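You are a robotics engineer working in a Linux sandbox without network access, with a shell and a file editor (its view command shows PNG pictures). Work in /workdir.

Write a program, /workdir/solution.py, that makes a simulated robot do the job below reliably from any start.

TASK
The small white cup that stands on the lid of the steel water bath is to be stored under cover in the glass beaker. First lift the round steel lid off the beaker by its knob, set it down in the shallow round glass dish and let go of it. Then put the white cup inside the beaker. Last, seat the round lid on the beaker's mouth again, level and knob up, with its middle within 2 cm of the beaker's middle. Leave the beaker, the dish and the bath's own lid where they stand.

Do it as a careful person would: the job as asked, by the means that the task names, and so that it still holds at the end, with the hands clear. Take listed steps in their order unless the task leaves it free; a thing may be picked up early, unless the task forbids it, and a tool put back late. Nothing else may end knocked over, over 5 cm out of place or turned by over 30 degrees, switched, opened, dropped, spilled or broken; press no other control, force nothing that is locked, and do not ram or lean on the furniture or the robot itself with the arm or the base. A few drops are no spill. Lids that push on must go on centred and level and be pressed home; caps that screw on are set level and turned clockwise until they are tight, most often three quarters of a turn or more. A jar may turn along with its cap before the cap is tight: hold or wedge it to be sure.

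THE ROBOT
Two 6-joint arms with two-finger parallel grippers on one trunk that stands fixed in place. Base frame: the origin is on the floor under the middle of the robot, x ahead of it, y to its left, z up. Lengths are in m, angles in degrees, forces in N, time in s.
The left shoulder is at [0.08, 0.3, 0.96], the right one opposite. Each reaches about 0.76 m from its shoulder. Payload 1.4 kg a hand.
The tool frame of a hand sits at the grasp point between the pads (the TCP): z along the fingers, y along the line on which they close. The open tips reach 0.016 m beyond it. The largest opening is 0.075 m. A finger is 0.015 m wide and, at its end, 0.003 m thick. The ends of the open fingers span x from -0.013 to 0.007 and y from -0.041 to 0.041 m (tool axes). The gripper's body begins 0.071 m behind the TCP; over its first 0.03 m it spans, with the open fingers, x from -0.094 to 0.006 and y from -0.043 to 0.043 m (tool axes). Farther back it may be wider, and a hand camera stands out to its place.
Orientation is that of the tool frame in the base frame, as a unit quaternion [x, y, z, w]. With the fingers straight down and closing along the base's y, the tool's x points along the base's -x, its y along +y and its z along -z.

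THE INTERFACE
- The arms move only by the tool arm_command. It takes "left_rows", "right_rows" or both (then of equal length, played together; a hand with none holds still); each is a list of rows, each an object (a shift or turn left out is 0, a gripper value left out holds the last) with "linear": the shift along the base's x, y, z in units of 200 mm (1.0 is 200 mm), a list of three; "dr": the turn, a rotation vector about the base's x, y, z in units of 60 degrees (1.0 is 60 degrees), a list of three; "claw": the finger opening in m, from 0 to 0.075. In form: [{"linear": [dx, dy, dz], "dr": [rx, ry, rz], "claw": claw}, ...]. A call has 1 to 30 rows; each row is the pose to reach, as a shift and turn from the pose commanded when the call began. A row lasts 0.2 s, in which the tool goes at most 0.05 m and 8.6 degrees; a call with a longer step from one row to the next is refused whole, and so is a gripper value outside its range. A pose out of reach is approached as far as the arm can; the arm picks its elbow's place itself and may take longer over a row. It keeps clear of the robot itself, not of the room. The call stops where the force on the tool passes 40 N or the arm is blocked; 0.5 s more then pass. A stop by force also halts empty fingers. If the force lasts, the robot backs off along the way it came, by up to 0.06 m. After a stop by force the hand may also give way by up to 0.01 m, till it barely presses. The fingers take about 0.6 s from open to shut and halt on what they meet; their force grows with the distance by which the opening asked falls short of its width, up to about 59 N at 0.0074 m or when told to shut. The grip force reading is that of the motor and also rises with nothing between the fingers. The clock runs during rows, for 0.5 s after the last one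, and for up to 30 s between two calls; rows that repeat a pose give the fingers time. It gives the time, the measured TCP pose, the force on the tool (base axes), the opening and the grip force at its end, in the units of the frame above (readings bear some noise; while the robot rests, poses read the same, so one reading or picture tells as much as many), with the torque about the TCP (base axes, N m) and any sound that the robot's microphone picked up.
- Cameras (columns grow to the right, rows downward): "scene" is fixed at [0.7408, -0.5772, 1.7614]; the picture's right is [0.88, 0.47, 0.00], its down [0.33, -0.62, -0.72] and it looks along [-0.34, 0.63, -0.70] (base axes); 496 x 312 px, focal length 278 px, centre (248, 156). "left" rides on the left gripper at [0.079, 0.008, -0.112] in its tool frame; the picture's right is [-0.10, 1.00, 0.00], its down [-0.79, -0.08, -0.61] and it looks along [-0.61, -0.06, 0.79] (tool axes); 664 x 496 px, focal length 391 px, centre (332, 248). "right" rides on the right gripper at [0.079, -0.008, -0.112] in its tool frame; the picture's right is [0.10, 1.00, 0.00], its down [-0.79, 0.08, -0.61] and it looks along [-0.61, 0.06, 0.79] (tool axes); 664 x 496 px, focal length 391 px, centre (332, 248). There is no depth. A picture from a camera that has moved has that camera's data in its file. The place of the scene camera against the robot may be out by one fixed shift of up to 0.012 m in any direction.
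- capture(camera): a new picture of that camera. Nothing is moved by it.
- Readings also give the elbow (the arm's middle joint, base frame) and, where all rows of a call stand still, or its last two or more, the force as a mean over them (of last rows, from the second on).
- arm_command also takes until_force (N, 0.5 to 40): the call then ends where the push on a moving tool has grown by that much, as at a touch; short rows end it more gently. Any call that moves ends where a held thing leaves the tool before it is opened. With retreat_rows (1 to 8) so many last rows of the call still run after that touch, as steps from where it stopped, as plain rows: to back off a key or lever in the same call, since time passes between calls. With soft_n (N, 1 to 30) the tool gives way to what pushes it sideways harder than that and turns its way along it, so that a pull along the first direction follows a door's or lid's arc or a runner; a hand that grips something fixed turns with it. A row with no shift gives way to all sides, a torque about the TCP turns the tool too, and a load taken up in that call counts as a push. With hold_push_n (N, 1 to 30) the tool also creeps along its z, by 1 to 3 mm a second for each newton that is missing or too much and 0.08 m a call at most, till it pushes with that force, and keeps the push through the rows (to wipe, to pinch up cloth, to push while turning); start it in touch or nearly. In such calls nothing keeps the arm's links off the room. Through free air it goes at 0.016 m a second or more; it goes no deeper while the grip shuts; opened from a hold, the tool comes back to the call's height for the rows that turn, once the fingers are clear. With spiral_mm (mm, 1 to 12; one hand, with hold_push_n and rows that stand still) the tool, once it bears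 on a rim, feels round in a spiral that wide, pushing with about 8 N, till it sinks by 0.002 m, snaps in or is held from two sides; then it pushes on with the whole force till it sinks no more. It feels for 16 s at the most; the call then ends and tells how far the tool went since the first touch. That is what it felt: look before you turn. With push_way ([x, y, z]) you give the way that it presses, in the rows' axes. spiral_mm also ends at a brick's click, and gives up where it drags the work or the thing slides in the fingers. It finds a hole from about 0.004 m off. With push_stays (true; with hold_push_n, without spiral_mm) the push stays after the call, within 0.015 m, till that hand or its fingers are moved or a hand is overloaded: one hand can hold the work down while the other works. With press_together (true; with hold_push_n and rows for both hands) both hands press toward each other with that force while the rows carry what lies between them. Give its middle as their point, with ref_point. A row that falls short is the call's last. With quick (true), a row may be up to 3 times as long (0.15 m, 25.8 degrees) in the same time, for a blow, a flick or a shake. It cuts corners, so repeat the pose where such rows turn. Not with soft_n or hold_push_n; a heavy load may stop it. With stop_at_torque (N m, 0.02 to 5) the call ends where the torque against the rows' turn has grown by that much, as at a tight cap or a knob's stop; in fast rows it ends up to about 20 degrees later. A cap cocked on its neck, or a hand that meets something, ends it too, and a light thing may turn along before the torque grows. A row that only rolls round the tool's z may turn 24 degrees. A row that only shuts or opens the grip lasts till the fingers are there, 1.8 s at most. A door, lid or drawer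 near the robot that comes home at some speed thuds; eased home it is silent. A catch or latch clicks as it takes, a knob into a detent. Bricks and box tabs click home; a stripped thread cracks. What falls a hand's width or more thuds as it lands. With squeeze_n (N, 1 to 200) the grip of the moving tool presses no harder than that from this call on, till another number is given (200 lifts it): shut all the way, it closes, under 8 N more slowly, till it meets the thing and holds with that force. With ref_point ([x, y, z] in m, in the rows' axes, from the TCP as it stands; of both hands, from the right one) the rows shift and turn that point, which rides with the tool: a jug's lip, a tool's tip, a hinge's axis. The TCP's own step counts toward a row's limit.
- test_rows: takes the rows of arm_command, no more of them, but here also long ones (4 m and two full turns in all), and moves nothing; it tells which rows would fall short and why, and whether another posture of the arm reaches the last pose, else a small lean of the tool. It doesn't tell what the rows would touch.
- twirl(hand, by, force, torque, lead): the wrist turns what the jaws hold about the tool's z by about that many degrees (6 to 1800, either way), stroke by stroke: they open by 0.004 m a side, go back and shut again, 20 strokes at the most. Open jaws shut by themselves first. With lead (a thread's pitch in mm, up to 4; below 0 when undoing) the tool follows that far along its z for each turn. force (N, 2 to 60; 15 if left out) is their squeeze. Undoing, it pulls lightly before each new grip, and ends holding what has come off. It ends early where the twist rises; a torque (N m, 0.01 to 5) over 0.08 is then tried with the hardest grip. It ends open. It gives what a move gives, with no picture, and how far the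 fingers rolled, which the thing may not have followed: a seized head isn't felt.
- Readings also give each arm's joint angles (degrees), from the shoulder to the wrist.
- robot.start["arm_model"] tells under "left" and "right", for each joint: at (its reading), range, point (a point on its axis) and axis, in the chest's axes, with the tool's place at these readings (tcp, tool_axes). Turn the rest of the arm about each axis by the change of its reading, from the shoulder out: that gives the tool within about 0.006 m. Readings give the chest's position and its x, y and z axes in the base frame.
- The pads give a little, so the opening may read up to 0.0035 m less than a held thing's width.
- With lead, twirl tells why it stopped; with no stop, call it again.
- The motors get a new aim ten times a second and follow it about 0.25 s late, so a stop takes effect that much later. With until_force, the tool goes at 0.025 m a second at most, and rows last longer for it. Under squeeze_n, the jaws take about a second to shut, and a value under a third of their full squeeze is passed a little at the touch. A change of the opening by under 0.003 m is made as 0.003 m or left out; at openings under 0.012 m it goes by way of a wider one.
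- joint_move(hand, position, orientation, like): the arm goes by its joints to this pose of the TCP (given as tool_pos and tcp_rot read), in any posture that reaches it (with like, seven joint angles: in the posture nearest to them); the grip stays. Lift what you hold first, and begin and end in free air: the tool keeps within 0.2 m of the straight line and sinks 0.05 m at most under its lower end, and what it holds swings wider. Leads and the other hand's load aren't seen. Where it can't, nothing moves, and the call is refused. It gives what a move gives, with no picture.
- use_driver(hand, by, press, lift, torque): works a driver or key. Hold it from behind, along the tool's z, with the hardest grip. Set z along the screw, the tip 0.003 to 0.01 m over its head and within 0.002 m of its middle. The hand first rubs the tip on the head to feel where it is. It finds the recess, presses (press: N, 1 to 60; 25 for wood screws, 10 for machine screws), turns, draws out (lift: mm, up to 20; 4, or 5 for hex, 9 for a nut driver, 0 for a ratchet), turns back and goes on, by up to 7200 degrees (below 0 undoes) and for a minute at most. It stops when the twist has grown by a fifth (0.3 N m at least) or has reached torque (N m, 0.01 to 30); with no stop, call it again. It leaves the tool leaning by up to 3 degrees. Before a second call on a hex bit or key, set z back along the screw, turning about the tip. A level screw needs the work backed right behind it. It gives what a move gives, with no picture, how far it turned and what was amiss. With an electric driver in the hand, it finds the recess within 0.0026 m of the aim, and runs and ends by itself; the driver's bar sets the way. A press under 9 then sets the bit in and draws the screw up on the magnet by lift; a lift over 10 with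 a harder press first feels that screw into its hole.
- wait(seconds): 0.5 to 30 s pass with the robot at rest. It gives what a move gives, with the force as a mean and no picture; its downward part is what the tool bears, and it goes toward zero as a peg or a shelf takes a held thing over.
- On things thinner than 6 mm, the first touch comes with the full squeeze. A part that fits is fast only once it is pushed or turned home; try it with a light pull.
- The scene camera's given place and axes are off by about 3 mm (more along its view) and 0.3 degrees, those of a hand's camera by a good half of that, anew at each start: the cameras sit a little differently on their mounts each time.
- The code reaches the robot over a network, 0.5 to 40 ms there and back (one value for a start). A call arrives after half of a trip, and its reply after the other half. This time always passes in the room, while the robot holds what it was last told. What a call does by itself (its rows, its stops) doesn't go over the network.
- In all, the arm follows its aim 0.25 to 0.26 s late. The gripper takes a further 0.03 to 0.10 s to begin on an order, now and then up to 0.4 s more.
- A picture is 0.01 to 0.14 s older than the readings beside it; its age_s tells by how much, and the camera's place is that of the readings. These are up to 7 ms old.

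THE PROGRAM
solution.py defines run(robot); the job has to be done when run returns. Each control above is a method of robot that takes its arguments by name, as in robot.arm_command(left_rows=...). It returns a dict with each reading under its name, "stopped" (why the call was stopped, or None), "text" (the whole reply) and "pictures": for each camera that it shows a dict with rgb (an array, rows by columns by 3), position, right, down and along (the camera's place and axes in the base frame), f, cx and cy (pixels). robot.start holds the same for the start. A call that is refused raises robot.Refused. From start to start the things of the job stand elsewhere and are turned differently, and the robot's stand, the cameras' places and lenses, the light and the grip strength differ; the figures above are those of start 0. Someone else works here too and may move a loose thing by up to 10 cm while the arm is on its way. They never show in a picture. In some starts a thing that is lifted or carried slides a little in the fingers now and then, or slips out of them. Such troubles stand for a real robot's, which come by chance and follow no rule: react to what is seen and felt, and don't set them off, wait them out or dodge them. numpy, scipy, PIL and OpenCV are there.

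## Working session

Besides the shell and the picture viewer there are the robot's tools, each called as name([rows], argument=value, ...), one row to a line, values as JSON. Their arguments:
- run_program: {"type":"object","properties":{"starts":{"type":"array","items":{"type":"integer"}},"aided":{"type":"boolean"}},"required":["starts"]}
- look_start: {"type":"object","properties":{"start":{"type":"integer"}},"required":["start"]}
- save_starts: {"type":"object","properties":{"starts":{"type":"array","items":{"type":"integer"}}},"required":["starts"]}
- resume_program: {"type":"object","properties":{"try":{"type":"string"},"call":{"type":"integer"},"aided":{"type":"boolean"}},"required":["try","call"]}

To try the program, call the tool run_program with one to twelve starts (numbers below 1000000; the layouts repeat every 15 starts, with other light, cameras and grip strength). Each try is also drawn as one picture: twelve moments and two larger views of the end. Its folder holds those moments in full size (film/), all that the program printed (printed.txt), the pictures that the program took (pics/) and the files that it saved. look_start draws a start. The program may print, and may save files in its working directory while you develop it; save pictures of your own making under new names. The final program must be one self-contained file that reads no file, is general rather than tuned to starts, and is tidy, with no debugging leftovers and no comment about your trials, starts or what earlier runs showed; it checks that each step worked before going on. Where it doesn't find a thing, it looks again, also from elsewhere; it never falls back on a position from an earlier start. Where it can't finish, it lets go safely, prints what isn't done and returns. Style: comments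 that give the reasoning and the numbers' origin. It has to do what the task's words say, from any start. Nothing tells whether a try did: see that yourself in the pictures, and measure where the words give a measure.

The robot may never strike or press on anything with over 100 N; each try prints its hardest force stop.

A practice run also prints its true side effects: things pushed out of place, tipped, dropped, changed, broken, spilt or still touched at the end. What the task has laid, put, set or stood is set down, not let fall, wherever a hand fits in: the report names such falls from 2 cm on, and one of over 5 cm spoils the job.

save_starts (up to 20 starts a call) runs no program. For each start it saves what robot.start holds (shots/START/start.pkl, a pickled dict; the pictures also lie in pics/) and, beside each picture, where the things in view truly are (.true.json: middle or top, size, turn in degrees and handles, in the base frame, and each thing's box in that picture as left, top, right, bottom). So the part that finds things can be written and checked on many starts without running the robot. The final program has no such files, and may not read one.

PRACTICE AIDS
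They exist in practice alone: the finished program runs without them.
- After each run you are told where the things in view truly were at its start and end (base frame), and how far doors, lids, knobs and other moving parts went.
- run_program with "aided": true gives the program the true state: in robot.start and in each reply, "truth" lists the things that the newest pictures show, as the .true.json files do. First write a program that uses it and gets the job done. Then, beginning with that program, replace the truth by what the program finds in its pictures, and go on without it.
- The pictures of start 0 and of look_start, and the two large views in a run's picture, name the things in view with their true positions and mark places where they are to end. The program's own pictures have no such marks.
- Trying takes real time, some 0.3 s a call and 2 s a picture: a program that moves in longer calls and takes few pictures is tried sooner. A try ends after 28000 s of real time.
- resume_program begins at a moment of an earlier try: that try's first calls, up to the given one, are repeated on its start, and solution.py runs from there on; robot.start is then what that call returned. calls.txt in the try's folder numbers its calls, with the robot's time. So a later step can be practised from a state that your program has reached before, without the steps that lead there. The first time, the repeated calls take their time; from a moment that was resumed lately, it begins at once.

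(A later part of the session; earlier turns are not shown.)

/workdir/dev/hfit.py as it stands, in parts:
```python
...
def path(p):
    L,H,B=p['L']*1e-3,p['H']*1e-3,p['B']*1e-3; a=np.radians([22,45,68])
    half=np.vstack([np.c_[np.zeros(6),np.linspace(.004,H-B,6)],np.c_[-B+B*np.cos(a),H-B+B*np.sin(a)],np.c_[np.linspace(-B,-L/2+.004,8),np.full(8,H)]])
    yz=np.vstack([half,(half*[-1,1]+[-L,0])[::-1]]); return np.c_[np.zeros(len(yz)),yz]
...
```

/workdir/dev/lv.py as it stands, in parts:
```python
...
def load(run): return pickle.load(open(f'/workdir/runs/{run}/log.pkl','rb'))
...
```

```bash
cd /workdir && sed -n 1,330p src/d_job.py
```

```text
Guise = namedtuple("Guise", "outline height least axis blur mark", defaults=[UP, 1.1, None])
COVERED = Guise(COVERED_BEAKER, BEAKER_RIM, 0.24, mark=KNOB)
UNCOVERED = Guise(BEAKER, BEAKER_RIM, 0.3)
EMPTY_DISH = Guise(DISH, DISH_RIM, 0.3, blur=1.8)
LOW_LID = Guise(LID, GLASS_FLOOR, 0.24, mark=KNOB)
OFF_CENTRE_LID = Guise(LID, BEAKER_RIM, 0.31, mark=KNOB)
FALLEN_LID = [LOW_LID, Guise(LID, DISH_RIM, 0.28, mark=KNOB)] + [
    Guise(LID, BENCH + 0.009, 0.3, unit(UP + 0.2 * heading(yaw)), mark=KNOB) for yaw in range(0, 360, 45)]
HIGH_CUP = Guise(CUP_FROM_SIDE, BATH_TOP, 0.27)
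LOW_CUP = Guise(CUP_FROM_ABOVE, BENCH, 0.3)
FALLEN_CUP = [Guise(CUP_BASE_FIRST, BENCH + CUP_HEIGHT, 0.24, -UP)] + [
    Guise(outline, BENCH + 0.0118, 0.24, unit(heading(yaw) + 0.14 * UP))
    for outline in (CUP_BASE_FIRST, CUP_MOUTH_FIRST) for yaw in range(0, 360, 15)]

PAD_HOLD = np.array([-0.001, 0.0, 0.0095])
TRAVEL = 1.055


def in_any_light(outline):
    outline = outline.copy()
    outline[np.isin(outline[:, 6], (RISE, FALL)), 6] = EDGE
    return outline


class Thing:
    def __init__(self, name, usual, fallen=()):
        self.name, self.usual, self.fallen, self.guise, self.place = name, usual, fallen, usual[0], None

    def spot(self, view):
        def tracked(guise, outline):
            place, score = view.track(guise._replace(outline=outline), self.place)
            return score + 0.05 - guise.least, place, guise

        def alike(guises):
            return [guise for guise in guises
                    if guise.axis @ self.guise.axis > 0.8 and abs(guise.height - self.guise.height) < 0.02]

        fits = [tracked(self.guise, self.guise.outline)]
        if fits[0][0] < 0.1:
            fits += [tracked(guise, guise.outline) for guise in alike(self.usual)]
            fits += [tracked(guise, in_any_light(guise.outline)) for guise in alike(self.fallen)]
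            place, score = view.search(self.guise, lambda places: apart(places, self.place) < 0.13)
            fits.append((score - self.guise.least, place, self.guise))
        margin, place, guise = max(fits, key=lambda found: found[0])
        if margin < 0:
            self.place = None
            raise Trouble("the %s is not where it was" % self.name)
        moved, self.place, self.guise = np.linalg.norm(place - self.place), place, guise
        if moved > 0.025:
            raise Trouble("the %s has been moved" % self.name)
        return moved

    def seek(self, views, allowed):
        best = 0.0
        for guises, same_views in zip((self.usual, self.fallen), tee(views)):
            for view in same_views:
                for guise in guises:
                    place, score = view.search(guise, allowed)
                    if score - guise.least > best:
                        best, self.guise, self.place = score - guise.least, guise, place
                if best > 0.1:
                    return


class Job:
    def __init__(self, robot):
        self.left, self.right = Arm(robot, "left"), Arm(robot, "right")
        self.beaker, self.dish = Thing("beaker", [UNCOVERED]), Thing("dish", [EMPTY_DISH])
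        self.lid, self.cup = Thing("lid", [COVERED, OFF_CENTRE_LID], FALLEN_LID), Thing("cup", [LOW_CUP], FALLEN_CUP)
        self.cup.guise = HIGH_CUP
        self.edge = self.handle = None
        self.way_out, self.berth = [], 0.002

    def bench_shots(self, arm):
        self.make_way_for(arm)
        for yaw, height, pitch in ((20, 1.18, 40), (-20, 1.18, 40), (-20, 1.11, 25), (20, 1.11, 25),
                                   (40, 1.07, 5), (0, 1.07, 5), (-40, 1.07, 5)):
            point = at_height(arm.pivots[0], height) + (0.3 if pitch > 5 else 0.26) * heading(yaw)
            arm.travel(point, Stance(yaw, pitch), TCP, TRAVEL)
            yield arm.shoot()

    def bath_shots(self):
        for x, y, z, yaw in ((0.33, 0.26, 1.3, -15), (0.4, 0.33, 1.28, 5), (0.42, 0.2, 1.3, 0), (0.42, 0.42, 1.3, -10)):
            self.left.go(np.array([x, y, z]), Stance(yaw, 60))
            yield self.left.shoot()

    def survey_bench(self):
        for arm in (self.right, self.left):
            arm.go(np.array([0.285, arm.pivots[0, 1], 1.03]), Stance(0, 0))
        arm = self.right
        shots = [arm.shoot(), *islice(self.bench_shots(arm), 4)]
        arm.calibrate(shots)
        views = [arm.view(shot) for shot in shots]
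        self.edge = views[0].bench_edge()
        self.dish.seek(views[::-1], self.on_bench)
        self.lid.seek(views[1:], self.on_bench)
        self.beaker.place = at_height(self.locate(self.lid), BEAKER_RIM)

    def survey_bath(self):
        arm, more = self.left, self.bath_shots()
        shots = [arm.shoot()]
        self.park(arm)
        shots += [arm.shoot(), *islice(more, 3)]
        arm.calibrate(shots)
        fits = []
        for shot in chain(shots[2:], more):
            fits.append(arm.view(shot).fit_handle(np.array([0.57, 0.3, BATH_TOP]), [0.1, 0.2, 0.012]))
            feet, scores = map(np.array, zip(*fits))
            votes = max((cdist(feet, feet) < 0.03) * np.maximum(scores, 0), key=sum)
            if len(fits) > 2 and np.count_nonzero(votes) > 1 and votes.sum() > 0.22:
                self.handle = np.average(feet, 0, votes)
                return
        raise Trouble("the handle of the bath's lid is not found")

    def on_bench(self, places):
        free = (places[:, 0] > self.edge) & (places[:, 0] < 0.75) & (np.abs(places[:, 1]) < 0.65)
        for box in (BATH_BOX, PUMP_BOX) if self.handle is not None else ():
            free &= box_gap(places, *(box + self.handle)) > -0.005
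        return free

    def locate(self, thing):
        if thing.place is None:
            arms = (self.right, self.left) if thing is self.cup else (self.right,)
            thing.seek((arm.view(shot) for arm in arms for shot in self.bench_shots(arm)), self.on_bench)
        if thing.place is None:
            raise Trouble("the %s is not found" % thing.name)
        return thing.place

    def park(self, arm):
        point = np.array([0.27, arm.pivots[0, 1], 1.15])
        if np.linalg.norm(arm.pos - point) > 0.02:
            arm.travel(point, Stance(0, 45), TCP, TRAVEL)

    def make_way_for(self, arm):
        other = self.left if arm is self.right else self.right
        if other.pos[1] / other.pivots[0, 1] < 0.65:
            self.park(other)

    def withdraw(self):
        while self.way_out:
            self.left.go(*self.way_out[0], step=0.015)
            self.way_out.pop(0)
        for arm in (self.right, self.left):
            if arm.pos[2] < TRAVEL - 0.015:
                arm.go(at_height(arm.pos, TRAVEL) - 0.02 * heading(arm.stance.yaw) * (arm.pos[2] < 0.95), step=0.02)

    def bench_space(self, arm, aim):
        balls = [BATH_CORNER + [*self.handle, 0]]
        if aim is not self.beaker and self.beaker.place is not None:
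            balls += [ring(self.beaker.place - depth * UP, 0.032, 0.004) for depth in (0.004, 0.03, 0.06)]
        if aim is self.cup and self.lid.place is not None:
            balls += [ring(self.lid.place + 0.008 * UP, 0.04, 0.004), [[*self.lid.place + 0.016 * UP, 0.011]]]
        bench = [[self.edge, -1, 0], [2, 1, BENCH - 0.002]]
        fixtures = [box + self.handle + [[-self.berth], [self.berth]] for box in (BATH_BOX, PUMP_BOX)]
        return Space(arm, fixtures + [bench], np.vstack(balls))

    def turn_clear(self, aim, point, stance, hold, width):
        changes = grid(np.arange(-60, 61, 5), [0, 3, 6], [0])
        costs = np.abs(changes) @ [1e-4, 1e-3, 0]
        return self.bench_space(self.right, aim).choose(point, changes + stance, costs, hold, width)

    def approach(self, arm, thing, stance, hold, offset, hover, tolerance):
        self.make_way_for(arm)
        arm.travel(thing.place + offset + 0.045 * UP - 0.03 * heading(stance.yaw), stance, hold, TRAVEL)
        thing.spot(arm.look())
        for _ in range(3):
            arm.settle(thing.place + offset + hover * UP, stance, hold)
            if thing.spot(arm.look()) < tolerance:
                break

    def take_lid(self, target):
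        arm, lid = self.right, self.lid
        places = [at_height(self.locate(thing), BEAKER_RIM + 0.025 + KNOB_HEIGHT) for thing in (target, lid)]
        knob, on_beaker = KNOB_HEIGHT * lid.guise.axis, lid.place[2] > BEAKER_RIM - 0.03
        stance = arm.reachable(places, Stance(arm.azimuth(lid.place) / 2, 32), PAD_HOLD)
        stance = self.turn_clear(self.beaker if on_beaker else lid, lid.place + knob, stance, PAD_HOLD, 0.05)
        if not stance:
            raise Trouble("the hand does not fit in to the lid")
        arm.release(0.05)
        self.approach(arm, lid, stance, PAD_HOLD, knob, 0.0, 0.003)
        if lid.guise is COVERED:
            self.beaker.place = lid.place
        arm.seize(lid, 25, 0.016, 0.023)
        arm.carry(lid.place + 0.025 * UP, step=0.01)

    def move_lid(self, target, sink, guise):
        arm, lid = self.right, self.lid
        if not arm.load:
            self.take_lid(target)
        stance = arm.load.stance._replace(yaw=arm.azimuth(self.locate(target)) / 2)
        arm.travel(target.place + 0.025 * UP, stance, arm.load.foot, BEAKER_RIM + 0.025)
        target.spot(arm.look_past_load(LID, KNOB_HEIGHT))
        stance = arm.levelled(stance)
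        arm.settle(target.place + 0.008 * UP, stance, arm.load.foot)
        arm.carry(target.place - sink * UP, stance, step=0.004)
        lid.guise, lid.place = guise, target.place - sink * UP
        arm.release(0.04)
        arm.go(arm.pos + 0.04 * UP - 0.03 * heading(stance.yaw), step=0.015)
        view = arm.look()
        lid.spot(view)
        middle, axis, _ = view.fit_held(LID, lid.place, lid.guise.axis, 0.0)
        if apart(middle, target.place) > 0.01 or axis[2] < np.cos(np.radians(8)):
            raise Trouble("the lid does not sit level in the middle of the %s" % target.name)
        self.withdraw()

    def look_over_bath(self, point, stance, hold, doubt):
        arm = self.left
        stance = arm.reachable([point], stance, hold)
        arm.go(point + max(0, (attitude(stance) @ (hold - arm.eye))[2]) * UP, stance, hold)
        view = arm.look()
        foot, score = view.fit_handle(self.handle, doubt)
        if score < 0.08:
            raise Trouble("the handle of the bath's lid is not made out")
        self.handle, moved = foot, foot - self.handle
        return view, moved

    def find_cup_on_bath(self):
        def on_lid(places):
            return (np.abs(places - self.handle - [0.01, -0.06, 0])[:, :2] < [0.105, 0.13]).all(1)

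        if self.left.pos[2] < BATH_TOP:
            self.left.travel(np.array([0.33, 0.26, 1.26]), Stance(0, 60), TCP, TRAVEL)
        for offset, yaw in (([-0.085, -0.02, 0.055], 0), ([-0.09, 0.03, 0.055], -20), ([-0.12, -0.06, 0.055], 15)):
            view, _ = self.look_over_bath(self.handle + offset, Stance(yaw, 57), TIP_HOLD, [0.024, 0.016, 0.012])
            place, score = view.search(HIGH_CUP._replace(height=self.handle[2]), on_lid)
            if score > HIGH_CUP.least:
                self.cup.place = at_height(place, self.handle[2])
                return True
        return False

    def vantage(self, plan):
        _, pitch, roll = plan.stance
        for yaw in np.linspace(plan.stance.yaw, 0, 7):
            point = at_height(self.cup.place + plan.start - 0.085 * heading(yaw), self.handle[2] + 0.045)
            point[0] = min(point[0], self.handle[0] - 0.04)
            rot = attitude([yaw, min(pitch, 68 + roll / 10), roll])
            if self.left.reaches(point + 0.015 * UP - rot @ plan.hold, rot):
                break
        return point, Stance(yaw, min(pitch, 60 + roll / 5), roll)

    def aim_at_cup(self):
        arm, cup = self.left, self.cup
        plan = BathPlanner(arm, self.handle, cup.place, self.berth).plan()
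        for _ in range(3):
            yaw, _, roll = plan.stance
            view, moved = self.look_over_bath(*self.vantage(plan), plan.hold, [0.008] * 3)
            cup.place = expected = cup.place + moved
            cup.spot(view)
            sight = unit((cup.place - view.origin) * [1, 1, 0])
            farther = np.clip(sight @ (expected - cup.place) / 2, -0.004, 0.004)
            cup.place = at_height(cup.place + farther * sight, self.handle[2])
            plan = BathPlanner(arm, self.handle, cup.place, self.berth).plan()
            if abs(plan.stance.yaw - yaw) < 20 and abs(plan.stance.roll - roll) < 40:
                break
        return plan

    def reach_for_cup(self):
        arm, cup = self.left, self.cup
        stance, width, hold, start, way, stroke, room = self.aim_at_cup()
        if room < -0.004:
            raise Trouble("the hand does not fit in to the cup")
        point = cup.place + start
        arm.release(width)
        self.way_out = [(point + way + PORCH, stance, hold)]
        for share in (1, 0.75, 0.5, 0.25, 0):
            arm.settle(point + share * way, stance, hold)
            self.way_out.insert(0, (point + share * way + 0.003 * UP * (stroke is None), stance, hold))
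        if stroke is None:
            arm.seize(cup, 8, 0.024, 0.032)
        else:
            arm.settle(point + stroke, stance, hold)
        self.withdraw()

    def free_spot(self):
        spots = grid([self.edge + 0.05], np.arange(-0.02, 0.101, 0.01), [BENCH])
        room = [apart(spots, thing.place) for thing in (self.beaker, self.dish) if thing.place is not None]
        return spots[np.argmax(np.min(room + [np.full(len(spots), 0.15)], 0))]

    def resting_stances(self, arm):
        spot = self.free_spot()
        stances = grid([np.clip(arm.azimuth(spot), -20, 20)], np.arange(10, 87, 2), [0])
        return stances[self.bench_space(arm, self.cup).room_from_above(spot + 0.013 * UP, stances, TIP_HOLD, 0.05) > 0.008]

    def set_down(self, arm):
        thing, _, hold, axis, _ = arm.load
        spot, stances = self.free_spot(), self.resting_stances(arm)
        if len(stances) == 0:
            raise Trouble("there is no free place for the %s" % thing.name)
        upright = attitude(stances)[:, 2] @ axis
        stance, upright = Stance(*stances[np.argmax(upright)]), upright.max()
        lean = np.sqrt(max(1 - upright ** 2, 0))
        foot = spot + max(0.012 * lean, CUP_RADIUS * lean - CUP_HEIGHT * upright) * UP
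        self.make_way_for(arm)
        if arm.pos[2] > BATH_TOP:
            arm.carry(np.minimum(arm.at(hold), [self.edge + 0.08, np.inf, np.inf]))
            arm.carry(foot + 0.12 * UP, stance)
        arm.travel(foot + 0.015 * UP, stance, hold, BENCH + 0.12)
        arm.carry(foot - 0.002 * UP, stance, step=0.004)
        thing.guise, thing.place = LOW_CUP if thing is self.cup else LOW_LID, spot if upright > 0.7 else None
        arm.release(0.05)
        arm.go(arm.pos + 0.1 * UP - 0.03 * heading(stance.yaw), step=0.02)

    def righting_stance(self, arm, point):
        axis = self.cup.guise.axis
        changes = grid(np.arange(-60, 61, 10), np.arange(0, 57, 8), np.arange(-105, 106, 15))
        stances = changes + [arm.azimuth(point), 0, 0]
        rots = attitude(stances)
        upright = (attitude(self.resting_stances(arm))[:, 2] @ (axis @ rots).T).max(0, initial=-1)
        askew = np.abs(rots[:, :, 1] @ axis)
        costs = np.abs(changes - [0, 24, 0]) @ [3e-5, 2e-5, 2e-5] + 0.02 * (1 - upright + askew)
        fit = (askew < 0.25) & (np.abs(rots[:, 2, 1]) < 0.25)
        stance = self.bench_space(arm, self.cup).choose(point, stances[fit], costs[fit], PAD_HOLD, 0.044)
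        return (costs[(stances == stance).all(1)][0] if stance else np.inf), stance, arm

    def shift_cup(self):
        cup = self.cup
        offset = 0.019 * cup.guise.axis
        offset[2] = max(offset[2], BENCH + 0.013 - cup.place[2])
        options = [self.righting_stance(arm, cup.place + offset) for arm in (self.right, self.left)]
        _, stance, arm = min(options, key=lambda option: option[0])
        if not stance:
            raise Trouble("no hand fits in to the cup")
        arm.release(0.044)
        self.approach(arm, cup, stance, PAD_HOLD, offset, 0.022, 0.003)
        arm.go(cup.place + offset + 0.005 * UP, stance, PAD_HOLD, step=0.005)
        arm.settle(cup.place + offset, stance, PAD_HOLD)
        arm.seize(cup, 8, 0.022, 0.032)
        arm.carry(cup.place + 0.1 * UP - 0.03 * heading(stance.yaw), step=0.015)
```

```bash
cd /workdir && sed -n 331,700p src/d_job.py; cat dev/wrap.py; cat build.sh; cat dev/lv.py
```

```text
    def pinch_stance(self):
        arm, cup, beaker = self.right, self.cup, self.locate(self.beaker)
        if cup.guise is not LOW_CUP:
            return None
        pitch = arm.reachable([beaker - 0.025 * UP], Stance(arm.azimuth(beaker) / 2, 19), TIP_HOLD).pitch
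        return self.turn_clear(cup, cup.place + 0.014 * UP, Stance(10, pitch), TIP_HOLD, 0.04)

    def pinch_cup(self, stance):
        arm, cup = self.right, self.cup
        offset = turn([0, 0, np.radians(stance.yaw)]) @ [-0.004, 0.0115, CUP_HEIGHT - 0.0065]
        arm.release(0.019)
        self.approach(arm, cup, stance, TIP_HOLD, offset, 0.016, 0.002)
        arm.go(cup.place + offset + 0.003 * UP, stance, TIP_HOLD, step=0.004)
        arm.settle(cup.place + offset, stance, TIP_HOLD)
        arm.seize(cup, 8, 0.0036, 0.012, shut=0.003)
        arm.carry(cup.place + 0.02 * UP, stance, step=0.008)

    def lowest_release(self, stance, opening):
        rot, rim, load = attitude(stance), self.beaker.place, self.right.load
        collar = ring(rot @ load.axis * CUP_HEIGHT, CUP_RADIUS, 0)[:, :3]
        outline = np.vstack([FINGER_ROOT[:1], FINGER, FINGER_ROOT[1:]]) + [0, opening / 2, 0]
        outline = np.linspace(outline[:-1], outline[1:], 30).reshape(-1, 3)
        fingers = (np.vstack([outline, outline * [1, -1, 1]]) - load.foot) @ rot.T
        for depth in np.arange(0.065, 0.045, -0.001):
            inside = np.vstack([collar, fingers[fingers[:, 2] < depth]])[:, :2]
            middle, radius = cv2.minEnclosingCircle(np.float32(1000 * inside))
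            if radius / 1000 < BEAKER_BORE - 0.004:
                break
        return rim - [middle[0] / 1000, middle[1] / 1000, depth]

    def open_in_beaker(self, widths):
        arm = self.right
        for width in widths:
            arm.release(width)
            if arm.width < width - 0.002:
                arm.grip(max(arm.width - 0.008, 0))
                break

    def lower_cup(self):
        arm, beaker = self.right, self.beaker
        stance = arm.load.stance._replace(yaw=arm.azimuth(self.locate(beaker)) / 2)
        arm.travel(at_height(beaker.place, BEAKER_RIM + 0.028), stance, arm.load.foot, BEAKER_RIM + 0.028)
        beaker.spot(arm.look_past_load(CUP_FROM_ABOVE, CUP_HEIGHT))
        opening, (cup, _, hold, axis, _) = max(arm.width + 0.005, 0.012), arm.load
        foot, rim = self.lowest_release(stance, opening), beaker.place[2]
        for steps in (1, 3, 5):
            arm.settle(at_height(foot, rim - 0.015), stance, hold)
            for above in (0.016, 0.005):
                arm.go(foot + above * UP, stance, hold, step=0.005)
            arm.settle(foot, stance, hold)
            cup.place = beaker.place - (BEAKER_RIM - GLASS_FLOOR) * UP
            self.open_in_beaker(opening + 0.004 * np.arange(steps))
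            arm.go(foot + 0.03 * UP, stance, hold, step=0.006)
            arm.go(at_height(foot, rim + 0.005), stance, hold)
            view = arm.look()
            beaker.spot(view)
            if view.fit_held(CUP_FROM_ABOVE, arm.at(hold), arm.rot @ axis, CUP_HEIGHT)[2] < 0.3:
                return self.withdraw()
        cup.place = None
        raise Trouble("the cup clings to a finger")

    def stow_cup(self):
        left, right, cup = self.left, self.right, self.cup
        for _ in range(20):
            if right.load and right.width < 0.015:
                self.lower_cup()
            elif right.load or left.load:
                self.set_down(right if right.load else left)
            elif cup.guise is HIGH_CUP and self.find_cup_on_bath():
                self.reach_for_cup()
            elif apart(self.find_cup_on_bench(), self.locate(self.beaker)) < BEAKER_BORE:
                return
            elif stance := self.pinch_stance():
                self.pinch_cup(stance)
            else:
                self.shift_cup()
        raise Trouble("the cup is still not in the beaker")

    def find_cup_on_bench(self):
        if self.cup.guise is HIGH_CUP:
            self.cup.place = None
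            self.park(self.left)
        return self.locate(self.cup)

    def uncover(self):
        self.move_lid(self.dish, DISH_RIM - GLASS_FLOOR, LOW_LID)

    def cover(self):
        self.move_lid(self.beaker, 0.0, COVERED)

    def let_go(self):
        for arm in (self.left, self.right):
            if arm.load:
                self.set_down(arm)

    def stand_clear(self):
        for arm in (self.left, self.right):
            self.park(arm)

    def attempt(self, step, tries):
        for earlier in range(tries):
            try:
                if earlier:
                    self.withdraw()
                step()
                return True
            except Trouble as trouble:
                print("Trouble: %s." % trouble)
                if isinstance(trouble, Blocked):
                    self.berth += 0.004
        return False


def run(robot):
    job = Job(robot)
    steps = [(job.survey_bench, 2, "find the beaker"), (job.survey_bath, 2, "find the bath's lid"),
             (job.uncover, 5, "set the lid down in the dish"), (job.stow_cup, 12, "put the cup in the beaker"),
             (job.cover, 5, "seat the lid on the beaker")]
    while steps and job.attempt(*steps[0][:2]):
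        steps.pop(0)
    for step in (job.withdraw, job.let_go, job.stand_clear):
        job.attempt(step, 3)
    print("Not done: %s." % "; ".join(what for _, _, what in steps) if steps else "Done: the cup is under cover.")

# ---- development wrapper ----
import pickle as _pk, traceback as _tb, sys as _sys, time as _time
_LOG=[]; _TRUTH={}; _CLOCK=[0]
def _note(*a): _LOG.append(('note',_CLOCK[0],' '.join(str(np.round(x,4).tolist()) if isinstance(x,(np.ndarray,float,np.floating)) else str(x) for x in a)))
class _Proxy:
    def __init__(s,r):
        s._r=r; s.start=r.start; s.Refused=r.Refused; s._n=0; s._t(r.start); _LOG.append(('start',r.start))
    def _t(s,rep):
        for t in rep.get('truth') or []: _TRUTH[t['name']]=t
    def __getattr__(s,k):
        f=getattr(s._r,k)
        def g(**kw):
            rep=f(**kw); s._n+=1; s._t(rep); _CLOCK[0]=rep.get('clock',_CLOCK[0])
            _LOG.append(('call',s._n,k,kw,{a:b for a,b in rep.items() if a!='pictures'})); return rep
        return g
def _caller(n=2):
    f=_sys._getframe(n); o=[]
    while f and len(o)<3:
        if not f.f_code.co_name.startswith(('_','<')): o.append(f.f_code.co_name)
        f=f.f_back
    return '<'.join(o)
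def _patch():
    v0=View.__init__
    def _init(s,*a):
        v0(s,*a); s.n=len(_LOG); _LOG.append(('view',s.n,a,dict(_TRUTH),_caller(),_CLOCK[0]))
    View.__init__=_init
    def _name(o): return [k for k,v in globals().items() if isinstance(v,np.ndarray) and v.shape==getattr(o,'outline',o).shape and np.array_equal(v[:,:3],getattr(o,'outline',o)[:,:3])][0]
    for nm in ('search','track','fit_held'):
        def mk(nm,f):
            def _g(s,o,*a,**k):
                r=f(s,o,*a,**k); _LOG.append((nm,s.n,_name(o),[x for x in a if not callable(x)],r,_caller(),getattr(o,'axis',UP))); return r
            return _g
        setattr(View,nm,mk(nm,getattr(View,nm)))
    h0=View.fit_handle
    def _fh(s,near,span):
        r=h0(s,near,span); _LOG.append(('fit_handle',s.n,'HANDLE',[near],r,_caller())); return r
    View.fit_handle=_fh
    m0=Arm.move
    def _move(s,pos,rot=None,*a,**k):
        R=s.rot if rot is None else rot
        try: m0(s,pos,rot,*a,**k)
        finally: _LOG.append(('move',s.side,np.array(pos),R,s.pos,s.rot,s.joints,s.width,_caller(),dict(_TRUTH)))
    Arm.move=_move
    b0=View.bench_edge
    def _be(s):
        r=b0(s); _note('edge',r); return r
    View.bench_edge=_be
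    c0=Arm.calibrate
    def _cal(s,shots):
        e=s.eye; c0(s,shots); _note('calib',s.side,np.degrees(s.offset[3:]).round(2),(s.eye-e)*1e3)
    Arm.calibrate=_cal
    a0=Job.aim_at_cup
    def _aim(s):
        r=a0(s); _note('plan',mm(s.cup.place-s.handle+[-.024,-.035,0]),[int(x) for x in r.stance],r.width,'start',mm(r.start),'way',mm(r.way),'stroke',r.stroke if r.stroke is None else mm(r.stroke),'room',mm(r.room)); return r
    Job.aim_at_cup=_aim
    ch0=Space.choose
    def _ch(s,*a):
        r=ch0(s,*a); _note('choose',s.arm.side,r and [int(x) for x in r],_caller().split('<')[1]); return r
    Space.choose=_ch
    def mm(v): return str(np.round(np.array(v)*1e3).astype(int).tolist()).replace(' ','')
    t0=Trouble.__init__
    def _ti(s,*a): Exception.__init__(s,*a); _note('TROUBLE',*a,_caller())
    Trouble.__init__=_ti
_run=run
def run(robot):
    _patch()
    try: _run(_Proxy(robot))
    finally: _pk.dump(_LOG,open('log.pkl','wb'))
#!/bin/sh
# build.sh [final]
cd /workdir; cat src/a_head.py src/b_vision.py src/c_arm.py src/c_plan.py src/d_job.py > dev/core.py
if [ "$1" = final ]; then cp dev/core.py solution.py; else cat dev/core.py dev/wrap.py > solution.py; fi
python -c "import ast;ast.parse(open('/workdir/solution.py').read())"
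"""lv.py run [from_clock [to_clock]] [-m] [-p]: text log; -p draws detections into dev/a.png, -f full views"""
import pickle,sys,numpy as np
np.set_printoptions(precision=1,suppress=True,linewidth=220,floatmode='fixed')
exec(open('/workdir/dev/core.py').read())
def label(im,t,row=0): cv2.putText(im,t,(3,14+15*row),0,0.45,(0,0,0),3); cv2.putText(im,t,(3,14+15*row),0,0.45,(0,255,255),1); return im
def sheet(ims,cols,f='/workdir/dev/a.png'):
    ims=list(ims)
    while len(ims)%cols: ims.append(ims[0]*0)
    cv2.imwrite(f,np.vstack([np.hstack(ims[i:i+cols]) for i in range(0,len(ims),cols)]))
def overlay(args,outl,place,axis=UP,S=260):
    v=View(*args); F=v.facing(place[None],axis)[0]; uv=v.project(place+outl[:,:3]@F); c=(uv.max(0)+uv.min(0))/2; half=(uv.max(0)-uv.min(0)).max()*0.75
    k=S/2/half; M=np.array([[-k,0,S/2+c[0]*k],[0,-k,S/2+c[1]*k]])
    o=cv2.warpAffine(np.ascontiguousarray(args[0]['rgb'][...,::-1]),M,(S,S),flags=cv2.INTER_CUBIC)
    for p in uv@M[:,:2].T+M[:,2]: cv2.circle(o,(int(p[0]*16),int(p[1]*16)),16,(0,0,255),-1,cv2.LINE_AA,4)
    return o
NAME={'COVERED_BEAKER':('plug',0),'LID':('plug',0),'BEAKER':('lab beaker',1),'DISH':('petri dish',1),'CUP':('small white cup',0),'CUP_FROM_SIDE':('small white cup',0),'CUP_FROM_ABOVE':('small white cup',0),'CUP_BASE_FIRST':('small white cup',0),'CUP_MOUTH_FIRST':('small white cup',0)}
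def true(tr,o):
    n,i=NAME.get(o,(None,0))
    if n not in tr: return None
    return np.r_[tr[n]['centre'][:2],tr[n]['foot_top_z'][i]]
def mm(v): return str(np.round(np.array(v)*1e3,1).tolist()).replace(' ','')
def load(run): return pickle.load(open(f'/workdir/runs/{run}/log.pkl','rb'))
if __name__=='__main__':
    A=[a for a in sys.argv[1:] if a[0]!='-']; O=[a for a in sys.argv[1:] if a[0]=='-']
    L=load(A[0]); t0=float(A[1]) if len(A)>1 else 0; t1=float(A[2]) if len(A)>2 else 1e9
    clock=0; ims=[]; full=[]; n=0
    for e in L:
        if e[0]=='call': clock=e[4].get('clock',clock); n=e[1]
        if not t0<=clock<=t1: continue
        if e[0]=='note': print(f'{clock:.0f}s #{n}',e[2])
        elif e[0]=='call' and e[2]!='capture':
            rows=e[3].get('left_rows') or e[3].get('right_rows'); h='left' if 'left_rows' in e[3] else 'right'
            if rows and 'claw' in rows[0] and '-q' not in O: print(f'{clock:.0f}s #{n} {h} claw',rows[0]['claw'],'->',e[4][h+'_width'],e[4][h+'_gripper_force'])
            if e[4].get('stopped'): print(f'{clock:.0f}s #{n} STOP',e[4]['stopped'])
            snd=[l for l in e[4].get('text','').split('\n') if 'sound' in l.lower() or 'heard' in l.lower()]
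            if snd: print(f'{clock:.0f}s #{n}',snd)
        elif e[0]=='move' and '-m' in O: print(f'{clock:.0f}s #{n} {e[1][0]} to',mm(e[2]),'err',mm(e[4]-e[2]),'p%.0f'%np.degrees(np.arccos(-e[3][2,2])),'w%.1f'%(e[7]*1e3),e[8].split('<')[-1])
        elif e[0]=='view' and '-f' in O:
            full.append(label(cv2.resize(np.ascontiguousarray(e[2][0]['rgb'][::-1,::-1,::-1]),None,fx=.6,fy=.6,interpolation=cv2.INTER_AREA),f'{clock:.0f}s #{n} '+e[4].split('<')[-1]))
        elif e[0]=='fit_handle':
            v=L[e[1]]; r=e[4]; t=true(v[3],'CUP'); c0=globals().get('c0',t)
            if '-q' not in O: print(f'{clock:.0f}s #{n} handle {r[1]:.2f} chg',mm(r[0]-e[3][0]),*(['err',mm(r[0]-c0-[-.024,-.035,0]),'true cup',mm(t-c0),v[3]['small white cup']['tilt']] if t is not None else []))
        elif e[0] in('search','track','fit_held'):
            v=L[e[1]]; r=e[4]; t=true(v[3],e[2])
            if e[2].endswith('_FIRST'):
                if r[1]<max(x[4][1] for x in L if x[0]==e[0] and x[1]==e[1] and x[2].endswith('_FIRST')): continue
                if t is not None: t=np.array(v[3]['small white cup']['centre'])-.0105*e[6]
                print('   axis',np.round(e[6],2).tolist(),'tilt',v[3].get('small white cup',{}).get('tilt'),end=' ')
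            if r[0] is None: print(f'{clock:.0f}s',e[0],e[2],'none'); continue
            x=''
            if e[0]=='fit_held': x=' tilt '+str(np.degrees(r[1][:2]).round(1))+' slid '+mm(r[0]-e[3][0])
            if e[0]=='track': x=' chg '+mm(r[0]-e[3][0])
            if '-q' not in O: print(f'{clock:.0f}s #{n} {e[0]} {e[2][:7]} {r[-1]:.2f}',('err '+mm(r[0]-t) if t is not None else 'at '+mm(r[0]))+x)
            if '-p' in O: ims.append(label(overlay(v[2],globals()[e[2]],r[0],r[1] if e[0]=='fit_held' else e[6] if len(e)>6 else UP),f'{clock:.0f}s {e[0]} {r[-1]:.2f}'))
    if ims: sheet(ims,6)
    if full: sheet(full,4,'/workdir/dev/b.png')
```

```bash
cd /workdir && ls runs | tail -12; python dev/lv.py 038_start87 | cut -c1-220; echo; cat runs/038_start87/printed.txt
```

```text
035_start78
035_start93
036_start74
037_start74
038_start79
038_start81
038_start82
038_start83
038_start84
038_start85
038_start86
038_start87
14s #13 calib right [0.31, -1.12, 4.06] [0.4392, 0.3577, -0.559]
14s #13 edge 0.312
14s #13 search DISH 0.11 err [216.4,111.4,3.3]
14s #13 search DISH 0.68 err [1.1,-3.0,-3.3]
14s #13 search COVERED 0.44 err [3.4,-3.1,-3.7]
14s #13 search LID 0.46 err [-7.6,-1.3,2.1]
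24s #22 calib left [-0.62, -0.88, 1.19] [0.4295, 0.5434, 2.6574]
24s #22 handle 0.18 chg [-29.2,-48.2,-3.3] err [-4.2,1.8,-3.3] true cup [0.0,0.0,0.0] 0
24s #22 handle 0.10 chg [-35.4,-42.6,-1.3] err [-10.4,7.4,-1.3] true cup [0.0,0.0,0.0] 0
24s #22 handle 0.22 chg [-24.5,-47.8,-1.4] err [0.5,2.2,-1.4] true cup [0.0,0.0,0.0] 0
24s #22 choose right [0, 32, 0] take_lid
35s #23 right claw 0.05 -> 0.0499 0.1
38s #26 track COVERED 0.32 err [0.2,-1.7,-0.5] chg [-3.2,1.4,3.2]
42s #30 track COVERED 0.46 err [-0.9,-1.1,0.2] chg [-1.2,0.6,0.7]
44s #31 right claw 0.0 -> 0.0198 21.4
48s #35 fit_held LID 0.38 err [2.4,-0.4,2.4] tilt [-2.3  0.5] slid [2.0,-1.3,3.2]
48s #35 track DISH 0.53 err [1.6,-0.7,-1.7] chg [0.5,2.3,1.7]
53s #39 right claw 0.04 -> 0.0398 0.1
55s #41 track LID 0.42 err [1.7,-2.3,-1.1] chg [1.1,-2.5,1.6]
55s #41 fit_held LID 0.42 err [1.7,-2.3,-1.1] tilt [0.0 0.0] slid [0.0,0.0,0.0]
58s #44 handle 0.21 chg [4.5,1.3,-1.8] err [1.1,4.4,-3.9] true cup [0.0,0.0,0.0] 0
58s #44 search CUP_FRO 0.44 err [10.9,4.6,-4.6]
61s #46 handle 0.27 chg [1.0,-1.2,-0.6] err [2.1,3.1,-4.5] true cup [0.0,0.0,0.0] 0
61s #46 track CUP_FRO 0.48 err [2.9,1.3,-3.3] chg [-8.9,-2.1,1.2]
61s #46 plan [4,-3,0] [-24, 86, 4] 0.037 start [6,-3,11] way [-46,20,80] stroke None room 9
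63s #47 left claw 0.037 -> 0.037 0.1
73s #55 left claw 0.0 -> 0.0295 7.5
89s #66 left claw 0.05 -> 0.0495 0.1
91s #67 choose right [10, 19, 0] pinch_stance
92s #68 right claw 0.019 -> 0.0198 0.1
106s #76 track CUP_FRO 0.62 err [-0.1,-1.0,-1.4] chg [-4.1,-1.0,-1.4]
108s #79 track CUP_FRO 0.57 err [-0.5,-0.7,-0.8] chg [-0.3,0.3,0.6]
112s #82 right claw 0.003 -> 0.0068 5.4
115s #83 STOP stopped in row 4 (right hand): the held thing left the tool; the commanded pose is now the measured one
115s #83 TROUBLE the cup has slipped out of the fingers report_loss<send<move
116s #84 STOP stopped in row 1 (right hand): the held thing left the tool; the commanded pose is now the measured one
116s #84 TROUBLE the right arm stopped in row 1 (right hand): the held thing left the tool; the commanded pose is now the measured one send<move<go
120s #87 search CUP_FRO 0.09 err [288.3,-372.6,-0.3]
122s #89 search CUP_FRO 0.05 err [164.8,-297.2,0.2]
124s #91 search CUP_FRO 0.09 err [340.7,-478.4,0.2]
126s #93 search CUP_FRO 0.58 err [-0.3,1.5,-4.1]
126s #93 choose right [10, 19, 0] pinch_stance
128s #94 right claw 0.019 -> 0.0189 0.0
132s #98 track CUP_FRO 0.58 err [0.7,-1.3,-1.6] chg [1.0,-2.8,2.5]
136s #102 track CUP_FRO 0.56 err [-1.2,-1.2,0.5] chg [-1.9,0.2,2.0]
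139s #106 track CUP_FRO 0.58 err [-3.4,0.1,1.0] chg [-2.2,1.3,0.5]
143s #111 track CUP_FRO 0.59 err [-1.6,0.5,-1.0] chg [1.9,0.4,-1.9]
148s #114 right claw 0.003 -> 0.0062 10.3
155s #119 fit_held CUP_FRO 0.52 err [-3.6,1.7,7.1] tilt [-9.9 -8.5] slid [-2.7,3.4,4.6]
155s #119 track BEAKER 0.67 err [-2.0,0.4,-0.1] chg [-0.1,-0.5,-0.3]
164s #126 right claw 0.012 -> 0.0123 0.0
167s #129 track BEAKER 0.66 err [-2.5,1.6,0.8] chg [1.5,0.2,0.9]
167s #129 fit_held CUP_FRO -0.04 err [0.4,-3.3,107.8] tilt [-8.1 -9.2] slid [8.8,0.0,5.2]
168s #130 choose right [-10, 32, 0] take_lid
169s #131 right claw 0.05 -> 0.0504 0.2
174s #135 track LID 0.40 err [2.8,-2.0,-2.3] chg [1.2,0.3,-1.3]
176s #137 track LID 0.30 err [1.2,0.8,-0.4] chg [-1.7,2.7,1.9]
178s #140 track LID 0.30 err [0.7,0.5,0.1] chg [-0.5,-0.2,0.5]
180s #141 right claw 0.0 -> 0.0198 20.7
184s #145 fit_held LID 0.40 err [0.6,0.6,-1.5] tilt [2.7 0.9] slid [1.8,0.1,-1.8]
184s #145 track BEAKER 0.81 err [-0.8,2.0,-0.9] chg [1.7,0.4,-1.7]
189s #149 right claw 0.04 -> 0.0398 0.1
190s #151 track COVERED 0.29 err [-0.6,-1.6,0.2] chg [-0.7,-1.6,1.1]
190s #151 fit_held LID 0.41 err [0.4,-0.5,-0.4] tilt [0.1 0.2] slid [1.0,1.1,-0.6]

Trouble: the cup has slipped out of the fingers.
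Trouble: the right arm stopped in row 1 (right hand): the held thing left the tool; the commanded pose is now the measured one.
Done: the cup is under cover.
```

```bash
cd /workdir && python dev/lv.py 038_start86 | cut -c1-200; echo; cat runs/038_start86/printed.txt
```

```text
13s #13 calib right [2.06, -0.38, 2.0] [-0.4399, 1.1159, 0.6386]
13s #13 edge 0.312
13s #13 search DISH 0.05 err [243.5,533.2,-0.1]
13s #13 search DISH 0.70 err [0.1,-6.5,-3.3]
13s #13 search COVERED 0.33 err [-0.2,-5.1,0.5]
13s #13 search LID 0.40 err [-2.0,-5.4,1.9]
13s #13 search COVERED 0.07 err [28.1,-111.0,-2.2]
13s #13 search LID 0.09 err [315.3,-354.1,-0.7]
13s #13 search COVERED 0.11 err [-55.7,-231.2,0.9]
13s #13 search LID 0.08 err [-57.6,-227.2,-1.2]
13s #13 search COVERED 0.35 err [0.4,-3.7,-1.9]
13s #13 search LID 0.32 err [-0.8,-4.4,0.6]
27s #22 calib left [2.0, -0.5, 1.12] [1.6012, 1.0578, 1.386]
27s #22 handle 0.13 chg [-32.7,101.9,-2.6] err [-7.7,151.9,-2.6] true cup [0.0,0.0,0.0] 0
27s #22 handle 0.11 chg [-20.1,109.1,-1.5] err [4.9,159.1,-1.5] true cup [0.0,0.0,0.0] 0
27s #22 handle 0.25 chg [-25.2,-44.3,-4.4] err [-0.2,5.7,-4.4] true cup [0.0,0.0,0.0] 0
37s #24 handle 0.12 chg [-30.4,-41.8,-5.9] err [-5.4,8.2,-5.9] true cup [0.0,0.0,0.0] 0
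37s #24 choose right [4, 32, 0] take_lid
40s #25 right claw 0.05 -> 0.0501 0.0
43s #28 track COVERED 0.42 err [0.8,-6.0,-1.0] chg [0.4,-2.3,0.8]
46s #31 track COVERED 0.36 err [-1.7,-5.2,1.0] chg [-2.5,0.8,2.0]
48s #34 track COVERED 0.41 err [-1.4,-4.7,1.2] chg [0.3,0.5,0.3]
51s #35 right claw 0.0 -> 0.0199 22.1
56s #40 fit_held LID 0.35 err [2.0,-4.3,-0.5] tilt [-0.6  0.3] slid [3.2,-1.1,-1.7]
56s #40 track DISH 0.55 err [0.6,-5.0,-1.1] chg [0.5,1.5,2.2]
61s #43 right claw 0.04 -> 0.04 0.1
62s #45 track LID 0.34 err [1.2,-7.4,-0.3] chg [0.6,-2.3,1.8]
62s #45 fit_held LID 0.34 err [1.6,-7.4,-0.4] tilt [-0.5 -0.2] slid [0.4,0.0,-0.1]
66s #48 handle 0.22 chg [3.8,-3.9,-1.2] err [1.9,2.6,-6.1] true cup [0.0,0.0,0.0] 0
66s #48 search CUP_FRO 0.46 err [4.2,2.5,-6.0]
69s #50 handle 0.27 chg [-1.4,1.7,0.1] err [0.5,4.3,-5.9] true cup [0.0,0.0,0.0] 0
69s #50 track CUP_FRO 0.48 err [5.0,-0.3,-6.0] chg [2.2,-4.5,-0.1]
69s #50 plan [3,-4,0] [-21, 64, 8] 0.037 start [7,-3,11] way [-84,32,45] stroke None room 7
71s #51 left claw 0.037 -> 0.037 0.1
82s #60 left claw 0.0 -> 0.0288 10.9
97s #71 left claw 0.05 -> 0.0504 0.1
99s #72 choose right [10, 19, 0] pinch_stance
101s #73 right claw 0.019 -> 0.0199 0.1
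114s #81 track CUP_FRO 0.60 err [1.8,-4.2,-2.3] chg [-2.2,-7.2,-2.3]
115s #83 track CUP_FRO 0.58 err [-1.2,-4.4,1.2] chg [-2.9,-0.3,3.6]
118s #87 track CUP_FRO 0.53 err [-1.1,-3.9,1.1] chg [0.0,0.5,-0.1]
122s #90 right claw 0.003 -> 0.005 46.6
126s #92 STOP stopped in row 4 (right hand): the held thing left the tool; the commanded pose is now the measured one
126s #92 TROUBLE the cup has slipped out of the fingers report_loss<send<move
128s #94 search CUP_FRO 0.07 err [75.6,-114.1,-1.2]
130s #96 search CUP_FRO 0.04 err [169.2,-303.3,-0.4]
132s #98 search CUP_FRO 0.02 err [-20.9,-571.0,0.1]
134s #100 search CUP_FRO 0.03 err [-40.3,-91.5,0.2]
138s #103 search CUP_FRO 0.06 err [65.3,-28.9,0.1]
142s #106 search CUP_FRO 0.04 err [124.4,-345.8,-0.4]
144s #108 search CUP_FRO 0.02 err [85.3,-656.8,0.1]
148s #111 search CUP_FRO 0.09 err [113.1,537.0,0.5]
150s #113 search CUP_FRO 0.07 err [61.8,-52.9,2.1]
152s #115 search CUP_FRO 0.07 err [115.1,-438.8,0.7]
154s #117 search CUP_FRO 0.07 err [-31.4,497.6,0.4]
158s #120 search CUP_FRO 0.08 err [-46.6,475.8,-0.1]
161s #123 search CUP_FRO 0.06 err [158.0,540.9,-0.3]
166s #126 search CUP_FRO 0.11 err [-43.8,-98.0,0.7]
   axis [-0.86, -0.5, 0.14] tilt 180 166s #126 search CUP_MOU 0.16 err [147.6,-232.6,3.3]
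   axis [-0.26, 0.96, 0.14] tilt 180 166s #126 search CUP_BAS 0.05 err [382.4,-160.6,2.5]
   axis [-0.5, -0.86, 0.14] tilt 180 166s #126 search CUP_MOU 0.09 err [8.2,-457.6,2.5]
   axis [-0.0, -0.0, -1.0] tilt 180 166s #126 search CUP_BAS 0.28 err [1.2,2.7,-2.1]
   axis [-0.0, -0.0, -1.0] tilt 180 166s #126 search CUP_BAS 0.36 err [2.2,3.5,-2.1]
166s #126 choose right [30, 8, -105] shift_cup
166s #126 choose left [-36, 0, 75] shift_cup
197s #127 left claw 0.044 -> 0.0434 0.0
   axis [-0.0, -0.0, -1.0] tilt 180 203s #131 track CUP_BAS 0.37 err [0.4,1.5,-2.7] chg [-1.8,-2.1,-0.6]
   axis [-0.0, -0.0, -1.0] tilt 180 206s #134 track CUP_BAS 0.39 err [-0.3,2.0,-2.4] chg [-0.7,0.5,0.2]
210s #137 left claw 0.0 -> 0.0286 6.2
222s #143 left claw 0.05 -> 0.0501 0.1
235s #150 search CUP_FRO 0.05 err [71.8,-29.6,7.5]
238s #152 search CUP_FRO 0.04 err [128.8,-406.0,7.0]
239s #154 search CUP_FRO 0.04 err [289.0,-500.5,6.9]
242s #156 search CUP_FRO 0.05 err [-41.3,47.0,8.1]
245s #159 search CUP_FRO 0.13 err [2.4,0.7,8.4]
249s #162 search CUP_FRO 0.11 err [346.3,-514.4,9.1]
252s #164 search CUP_FRO 0.04 err [236.9,-559.8,6.5]
255s #167 search CUP_FRO 0.07 err [104.5,623.3,6.7]
257s #169 search CUP_FRO 0.08 err [57.4,33.0,7.1]
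259s #171 search CUP_FRO 0.13 err [303.0,453.7,6.0]
261s #173 search CUP_FRO 0.13 err [311.9,449.0,4.9]
265s #176 search CUP_FRO 0.13 err [390.6,498.9,7.1]
268s #179 search CUP_FRO 0.06 err [153.5,631.5,7.2]
273s #182 search CUP_FRO 0.09 err [-42.7,-10.8,8.2]
   axis [0.26, 0.96, 0.14] tilt 82 273s #182 search CUP_BAS 0.14 err [149.6,-141.4,-0.9]
   axis [0.26, 0.96, 0.14] tilt 82 273s #182 search CUP_BAS 0.09 err [390.3,-71.7,-0.1]
   axis [0.26, -0.96, 0.14] tilt 82 273s #182 search CUP_BAS 0.11 err [9.6,-407.9,-0.2]
   axis [0.96, -0.26, 0.14] tilt 82 273s #182 search CUP_BAS 0.35 err [-0.9,-3.8,-0.7]
273s #182 choose right [-8, 24, 0] shift_cup
273s #182 choose left [-16, 24, 0] shift_cup
304s #183 left claw 0.044 -> 0.0431 0.0
   axis [0.96, -0.26, 0.14] tilt 82 309s #187 track CUP_BAS 0.37 err [1.0,2.9,2.3] chg [1.9,6.7,3.1]
   axis [0.96, -0.26, 0.14] tilt 82 313s #192 track CUP_BAS 0.31 err [0.3,1.5,2.5] chg [-0.7,-1.4,0.1]
317s #195 left claw 0.0 -> 0.0291 6.6
325s #199 left claw 0.05 -> 0.0498 0.1
327s #200 choose right [10, 19, 0] pinch_stance
328s #201 right claw 0.019 -> 0.019 0.0
340s #208 track CUP_FRO 0.57 err [1.6,-4.2,-1.8] chg [4.6,-1.2,-1.8]
342s #210 track CUP_FRO 0.57 err [-1.2,-4.3,1.9] chg [-2.8,-0.2,3.7]
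343s #212 track CUP_FRO 0.53 err [-3.0,-2.7,2.6] chg [-1.8,1.7,0.7]
344s #214 track CUP_FRO 0.56 err [-1.3,-2.8,0.9] chg [1.8,-0.2,-1.7]
349s #218 right claw 0.003 -> 0.0056 9.4
355s #223 fit_held CUP_FRO 0.63 err [-3.5,-5.3,2.3] tilt [-0.8 -2.4] slid [-1.5,-0.1,2.5]
355s #223 track BEAKER 0.65 err [-1.7,-4.5,0.4] chg [-0.3,-1.9,-0.9]
362s #228 right claw 0.012 -> 0.0115 0.0
365s #231 track BEAKER 0.56 err [-1.6,-3.3,0.7] chg [0.0,1.2,0.4]
365s #231 fit_held CUP_FRO -0.06 err [-3.6,-22.1,97.6] tilt [0.7 0.7] slid [6.3,-0.4,-0.6]
366s #232 choose right [-8, 32, 0] take_lid
368s #233 right claw 0.05 -> 0.0496 0.2
374s #238 track LID 0.39 err [0.7,-5.5,-0.4] chg [-0.4,1.8,-0.1]
378s #241 track LID 0.35 err [0.2,-5.2,-0.5] chg [-0.5,0.4,-0.0]
380s #242 right claw 0.0 -> 0.0199 22.3
385s #246 fit_held LID 0.41 err [0.3,-4.4,0.8] tilt [0.1 0.5] slid [0.5,-0.5,0.5]
385s #246 track BEAKER 0.62 err [-2.6,-4.4,2.6] chg [-1.0,-1.0,1.9]
389s #249 right claw 0.04 -> 0.0398 0.1
390s #251 track COVERED 0.26 err [6.1,-2.5,-3.1] chg [3.8,1.8,-5.8]
390s #251 track COVERED 0.26 err [6.1,-2.5,-3.1] chg [3.8,1.8,-5.8]
390s #251 track LID 0.38 err [-0.5,-3.9,0.6] chg [-2.9,0.5,-2.0]
390s #251 search COVERED 0.26 err [6.2,-2.5,-3.2]
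390s #251 fit_held LID 0.42 err [1.0,-2.5,-1.6] tilt [ 1.2 -1.8] slid [1.5,1.4,-2.2]

Trouble: the cup has slipped out of the fingers.
Done: the cup is under cover.
```

```bash
cd /workdir && cat > dev/pinch.py <<'EOF'
import pickle,glob,os,sys
rows=[]
for d in sorted(glob.glob('runs/0[23]*')):
    f=d+'/log.pkl'
    if not os.path.exists(f): continue
    try: L=pickle.load(open(f,'rb'))
    except Exception as e: continue
    calls=[e for e in L if e[0]=='call']
    for i,e in enumerate(calls):
        r=e[3].get('right_rows')
        if r and r[0].get('claw')==0.003 and 'squeeze_n' in e[3]:
            nxt=[c for c in calls[i+1:i+9] if c[2]=='arm_command']
            seq=[]
            for c in nxt:
                rr=c[3].get('right_rows')
                if rr and 'claw' in rr[0]: break
                seq.append('%.1f/%.0f%s'%(c[4]['right_width']*1e3,c[4]['right_gripper_force'],'!' if c[4].get('stopped') else ''))
            print(os.path.basename(d),'%.1f/%.0f'%(e[4]['right_width']*1e3,e[4]['right_gripper_force']),' '.join(seq[:5]))
EOF
python dev/pinch.py | tail -90
```

```text
022_start2 5.6/12 5.6/11 5.6/11 5.6/11 5.6/10 5.6/10
022_start3 5.7/12 3.9/0! 3.9/0 3.9/0 3.9/0 3.9/0
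022_start3 5.1/7 5.1/7 4.8/7 4.8/6 4.8/6 4.8/6
023_start11 6.3/7 6.3/7 6.3/8 6.3/8 6.3/8 6.3/8
023_start13 6.1/8 6.1/8 6.1/8 6.1/8 6.1/8 6.1/9
028_start60 5.2/7 5.3/7 5.3/7 5.3/7 5.3/8 5.3/8
028_start61 5.0/8 5.0/9 5.0/8 5.0/9 5.0/9 5.0/9
028_start62 5.6/57 6.2/10 6.2/10 6.2/10 6.2/9 6.2/9
028_start63 4.9/8 4.9/8 5.6/5 5.5/5 5.2/5 5.0/5
028_start64 5.6/8 5.6/8 5.6/8 5.6/7 5.6/8 5.6/8
028_start65 5.9/5 4.4/11 4.4/11 4.4/11 4.4/11 4.4/11
028_start66 5.6/12 5.8/11 5.8/11 5.8/10 5.8/10 5.8/11
028_start67 4.9/59 5.3/9 5.3/10 5.3/10 5.3/9 4.9/9
034_start63 5.9/8 5.6/6 5.6/7 4.4/8 4.6/8 4.6/8
034_start68 5.1/60 5.7/8 5.7/9 5.7/9 5.7/9 5.7/10
034_start69 5.7/11 5.7/11 5.7/11 5.7/12 5.7/12 5.7/11
034_start70 6.0/11 6.0/12 6.0/12 6.0/12 6.0/12 6.0/11
034_start73 6.3/7 6.3/8 6.3/8 6.3/8 6.3/8 6.3/7
034_start75 5.6/8 5.6/8 5.6/8 5.6/7 5.6/7 5.6/8
034_start78 5.7/6 5.7/7 5.7/6 5.7/6 5.7/6 5.7/6
034_start80 6.1/7 5.3/11 5.3/12 5.3/12 5.3/12 5.3/12
035_start108 6.3/9 6.3/9 6.3/8 6.3/9 6.3/9 6.3/9
035_start71 6.2/7 6.2/7 6.2/7 6.2/7 6.2/7 6.2/8
035_start72 5.7/50 5.7/12 5.7/11 5.7/10 5.7/10 5.7/10
035_start74 6.5/5 6.5/5 4.0/0! 4.0/0 4.0/0 4.0/0
035_start76 5.4/9 5.7/8 5.7/9 5.7/9 5.7/8 5.4/9
035_start77 7.0/5 7.0/5 7.0/6 6.8/5 6.8/5 6.3/8
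035_start78 5.7/6 5.7/6 5.7/6 5.7/5 5.7/5 5.7/6
035_start93 5.2/59 5.6/8 5.6/9 5.6/9 5.6/9 5.6/9
037_start74 6.0/8 6.0/8 5.7/7 5.7/7 5.7/7 5.7/6
038_start79 6.1/9 5.8/7 5.8/7 5.8/7 5.8/7 5.8/7
038_start81 5.6/12 5.6/13 5.6/13 5.6/12 5.9/12 5.9/12
038_start82 6.0/8 6.0/9 6.0/9 6.0/9 6.0/8 6.0/9
038_start83 4.4/20 4.4/20 4.4/21 4.4/20 4.4/20 4.4/21
038_start84 5.5/11 5.5/11 5.5/11 5.5/11 5.1/9 5.1/9
038_start85 5.8/12 5.8/12 5.8/12 5.8/12 5.8/12 5.8/12
038_start86 5.0/47 5.3/8 3.9/0! 3.9/0 3.9/0 3.9/0
038_start86 5.6/9 5.6/9 5.6/9 5.6/9 5.6/9 5.6/9
038_start87 6.8/5 2.9/0! 2.9/0! 2.9/0 2.9/0 2.9/0
038_start87 6.2/10 6.2/11 5.9/9 5.7/8 5.3/6 5.3/6
```

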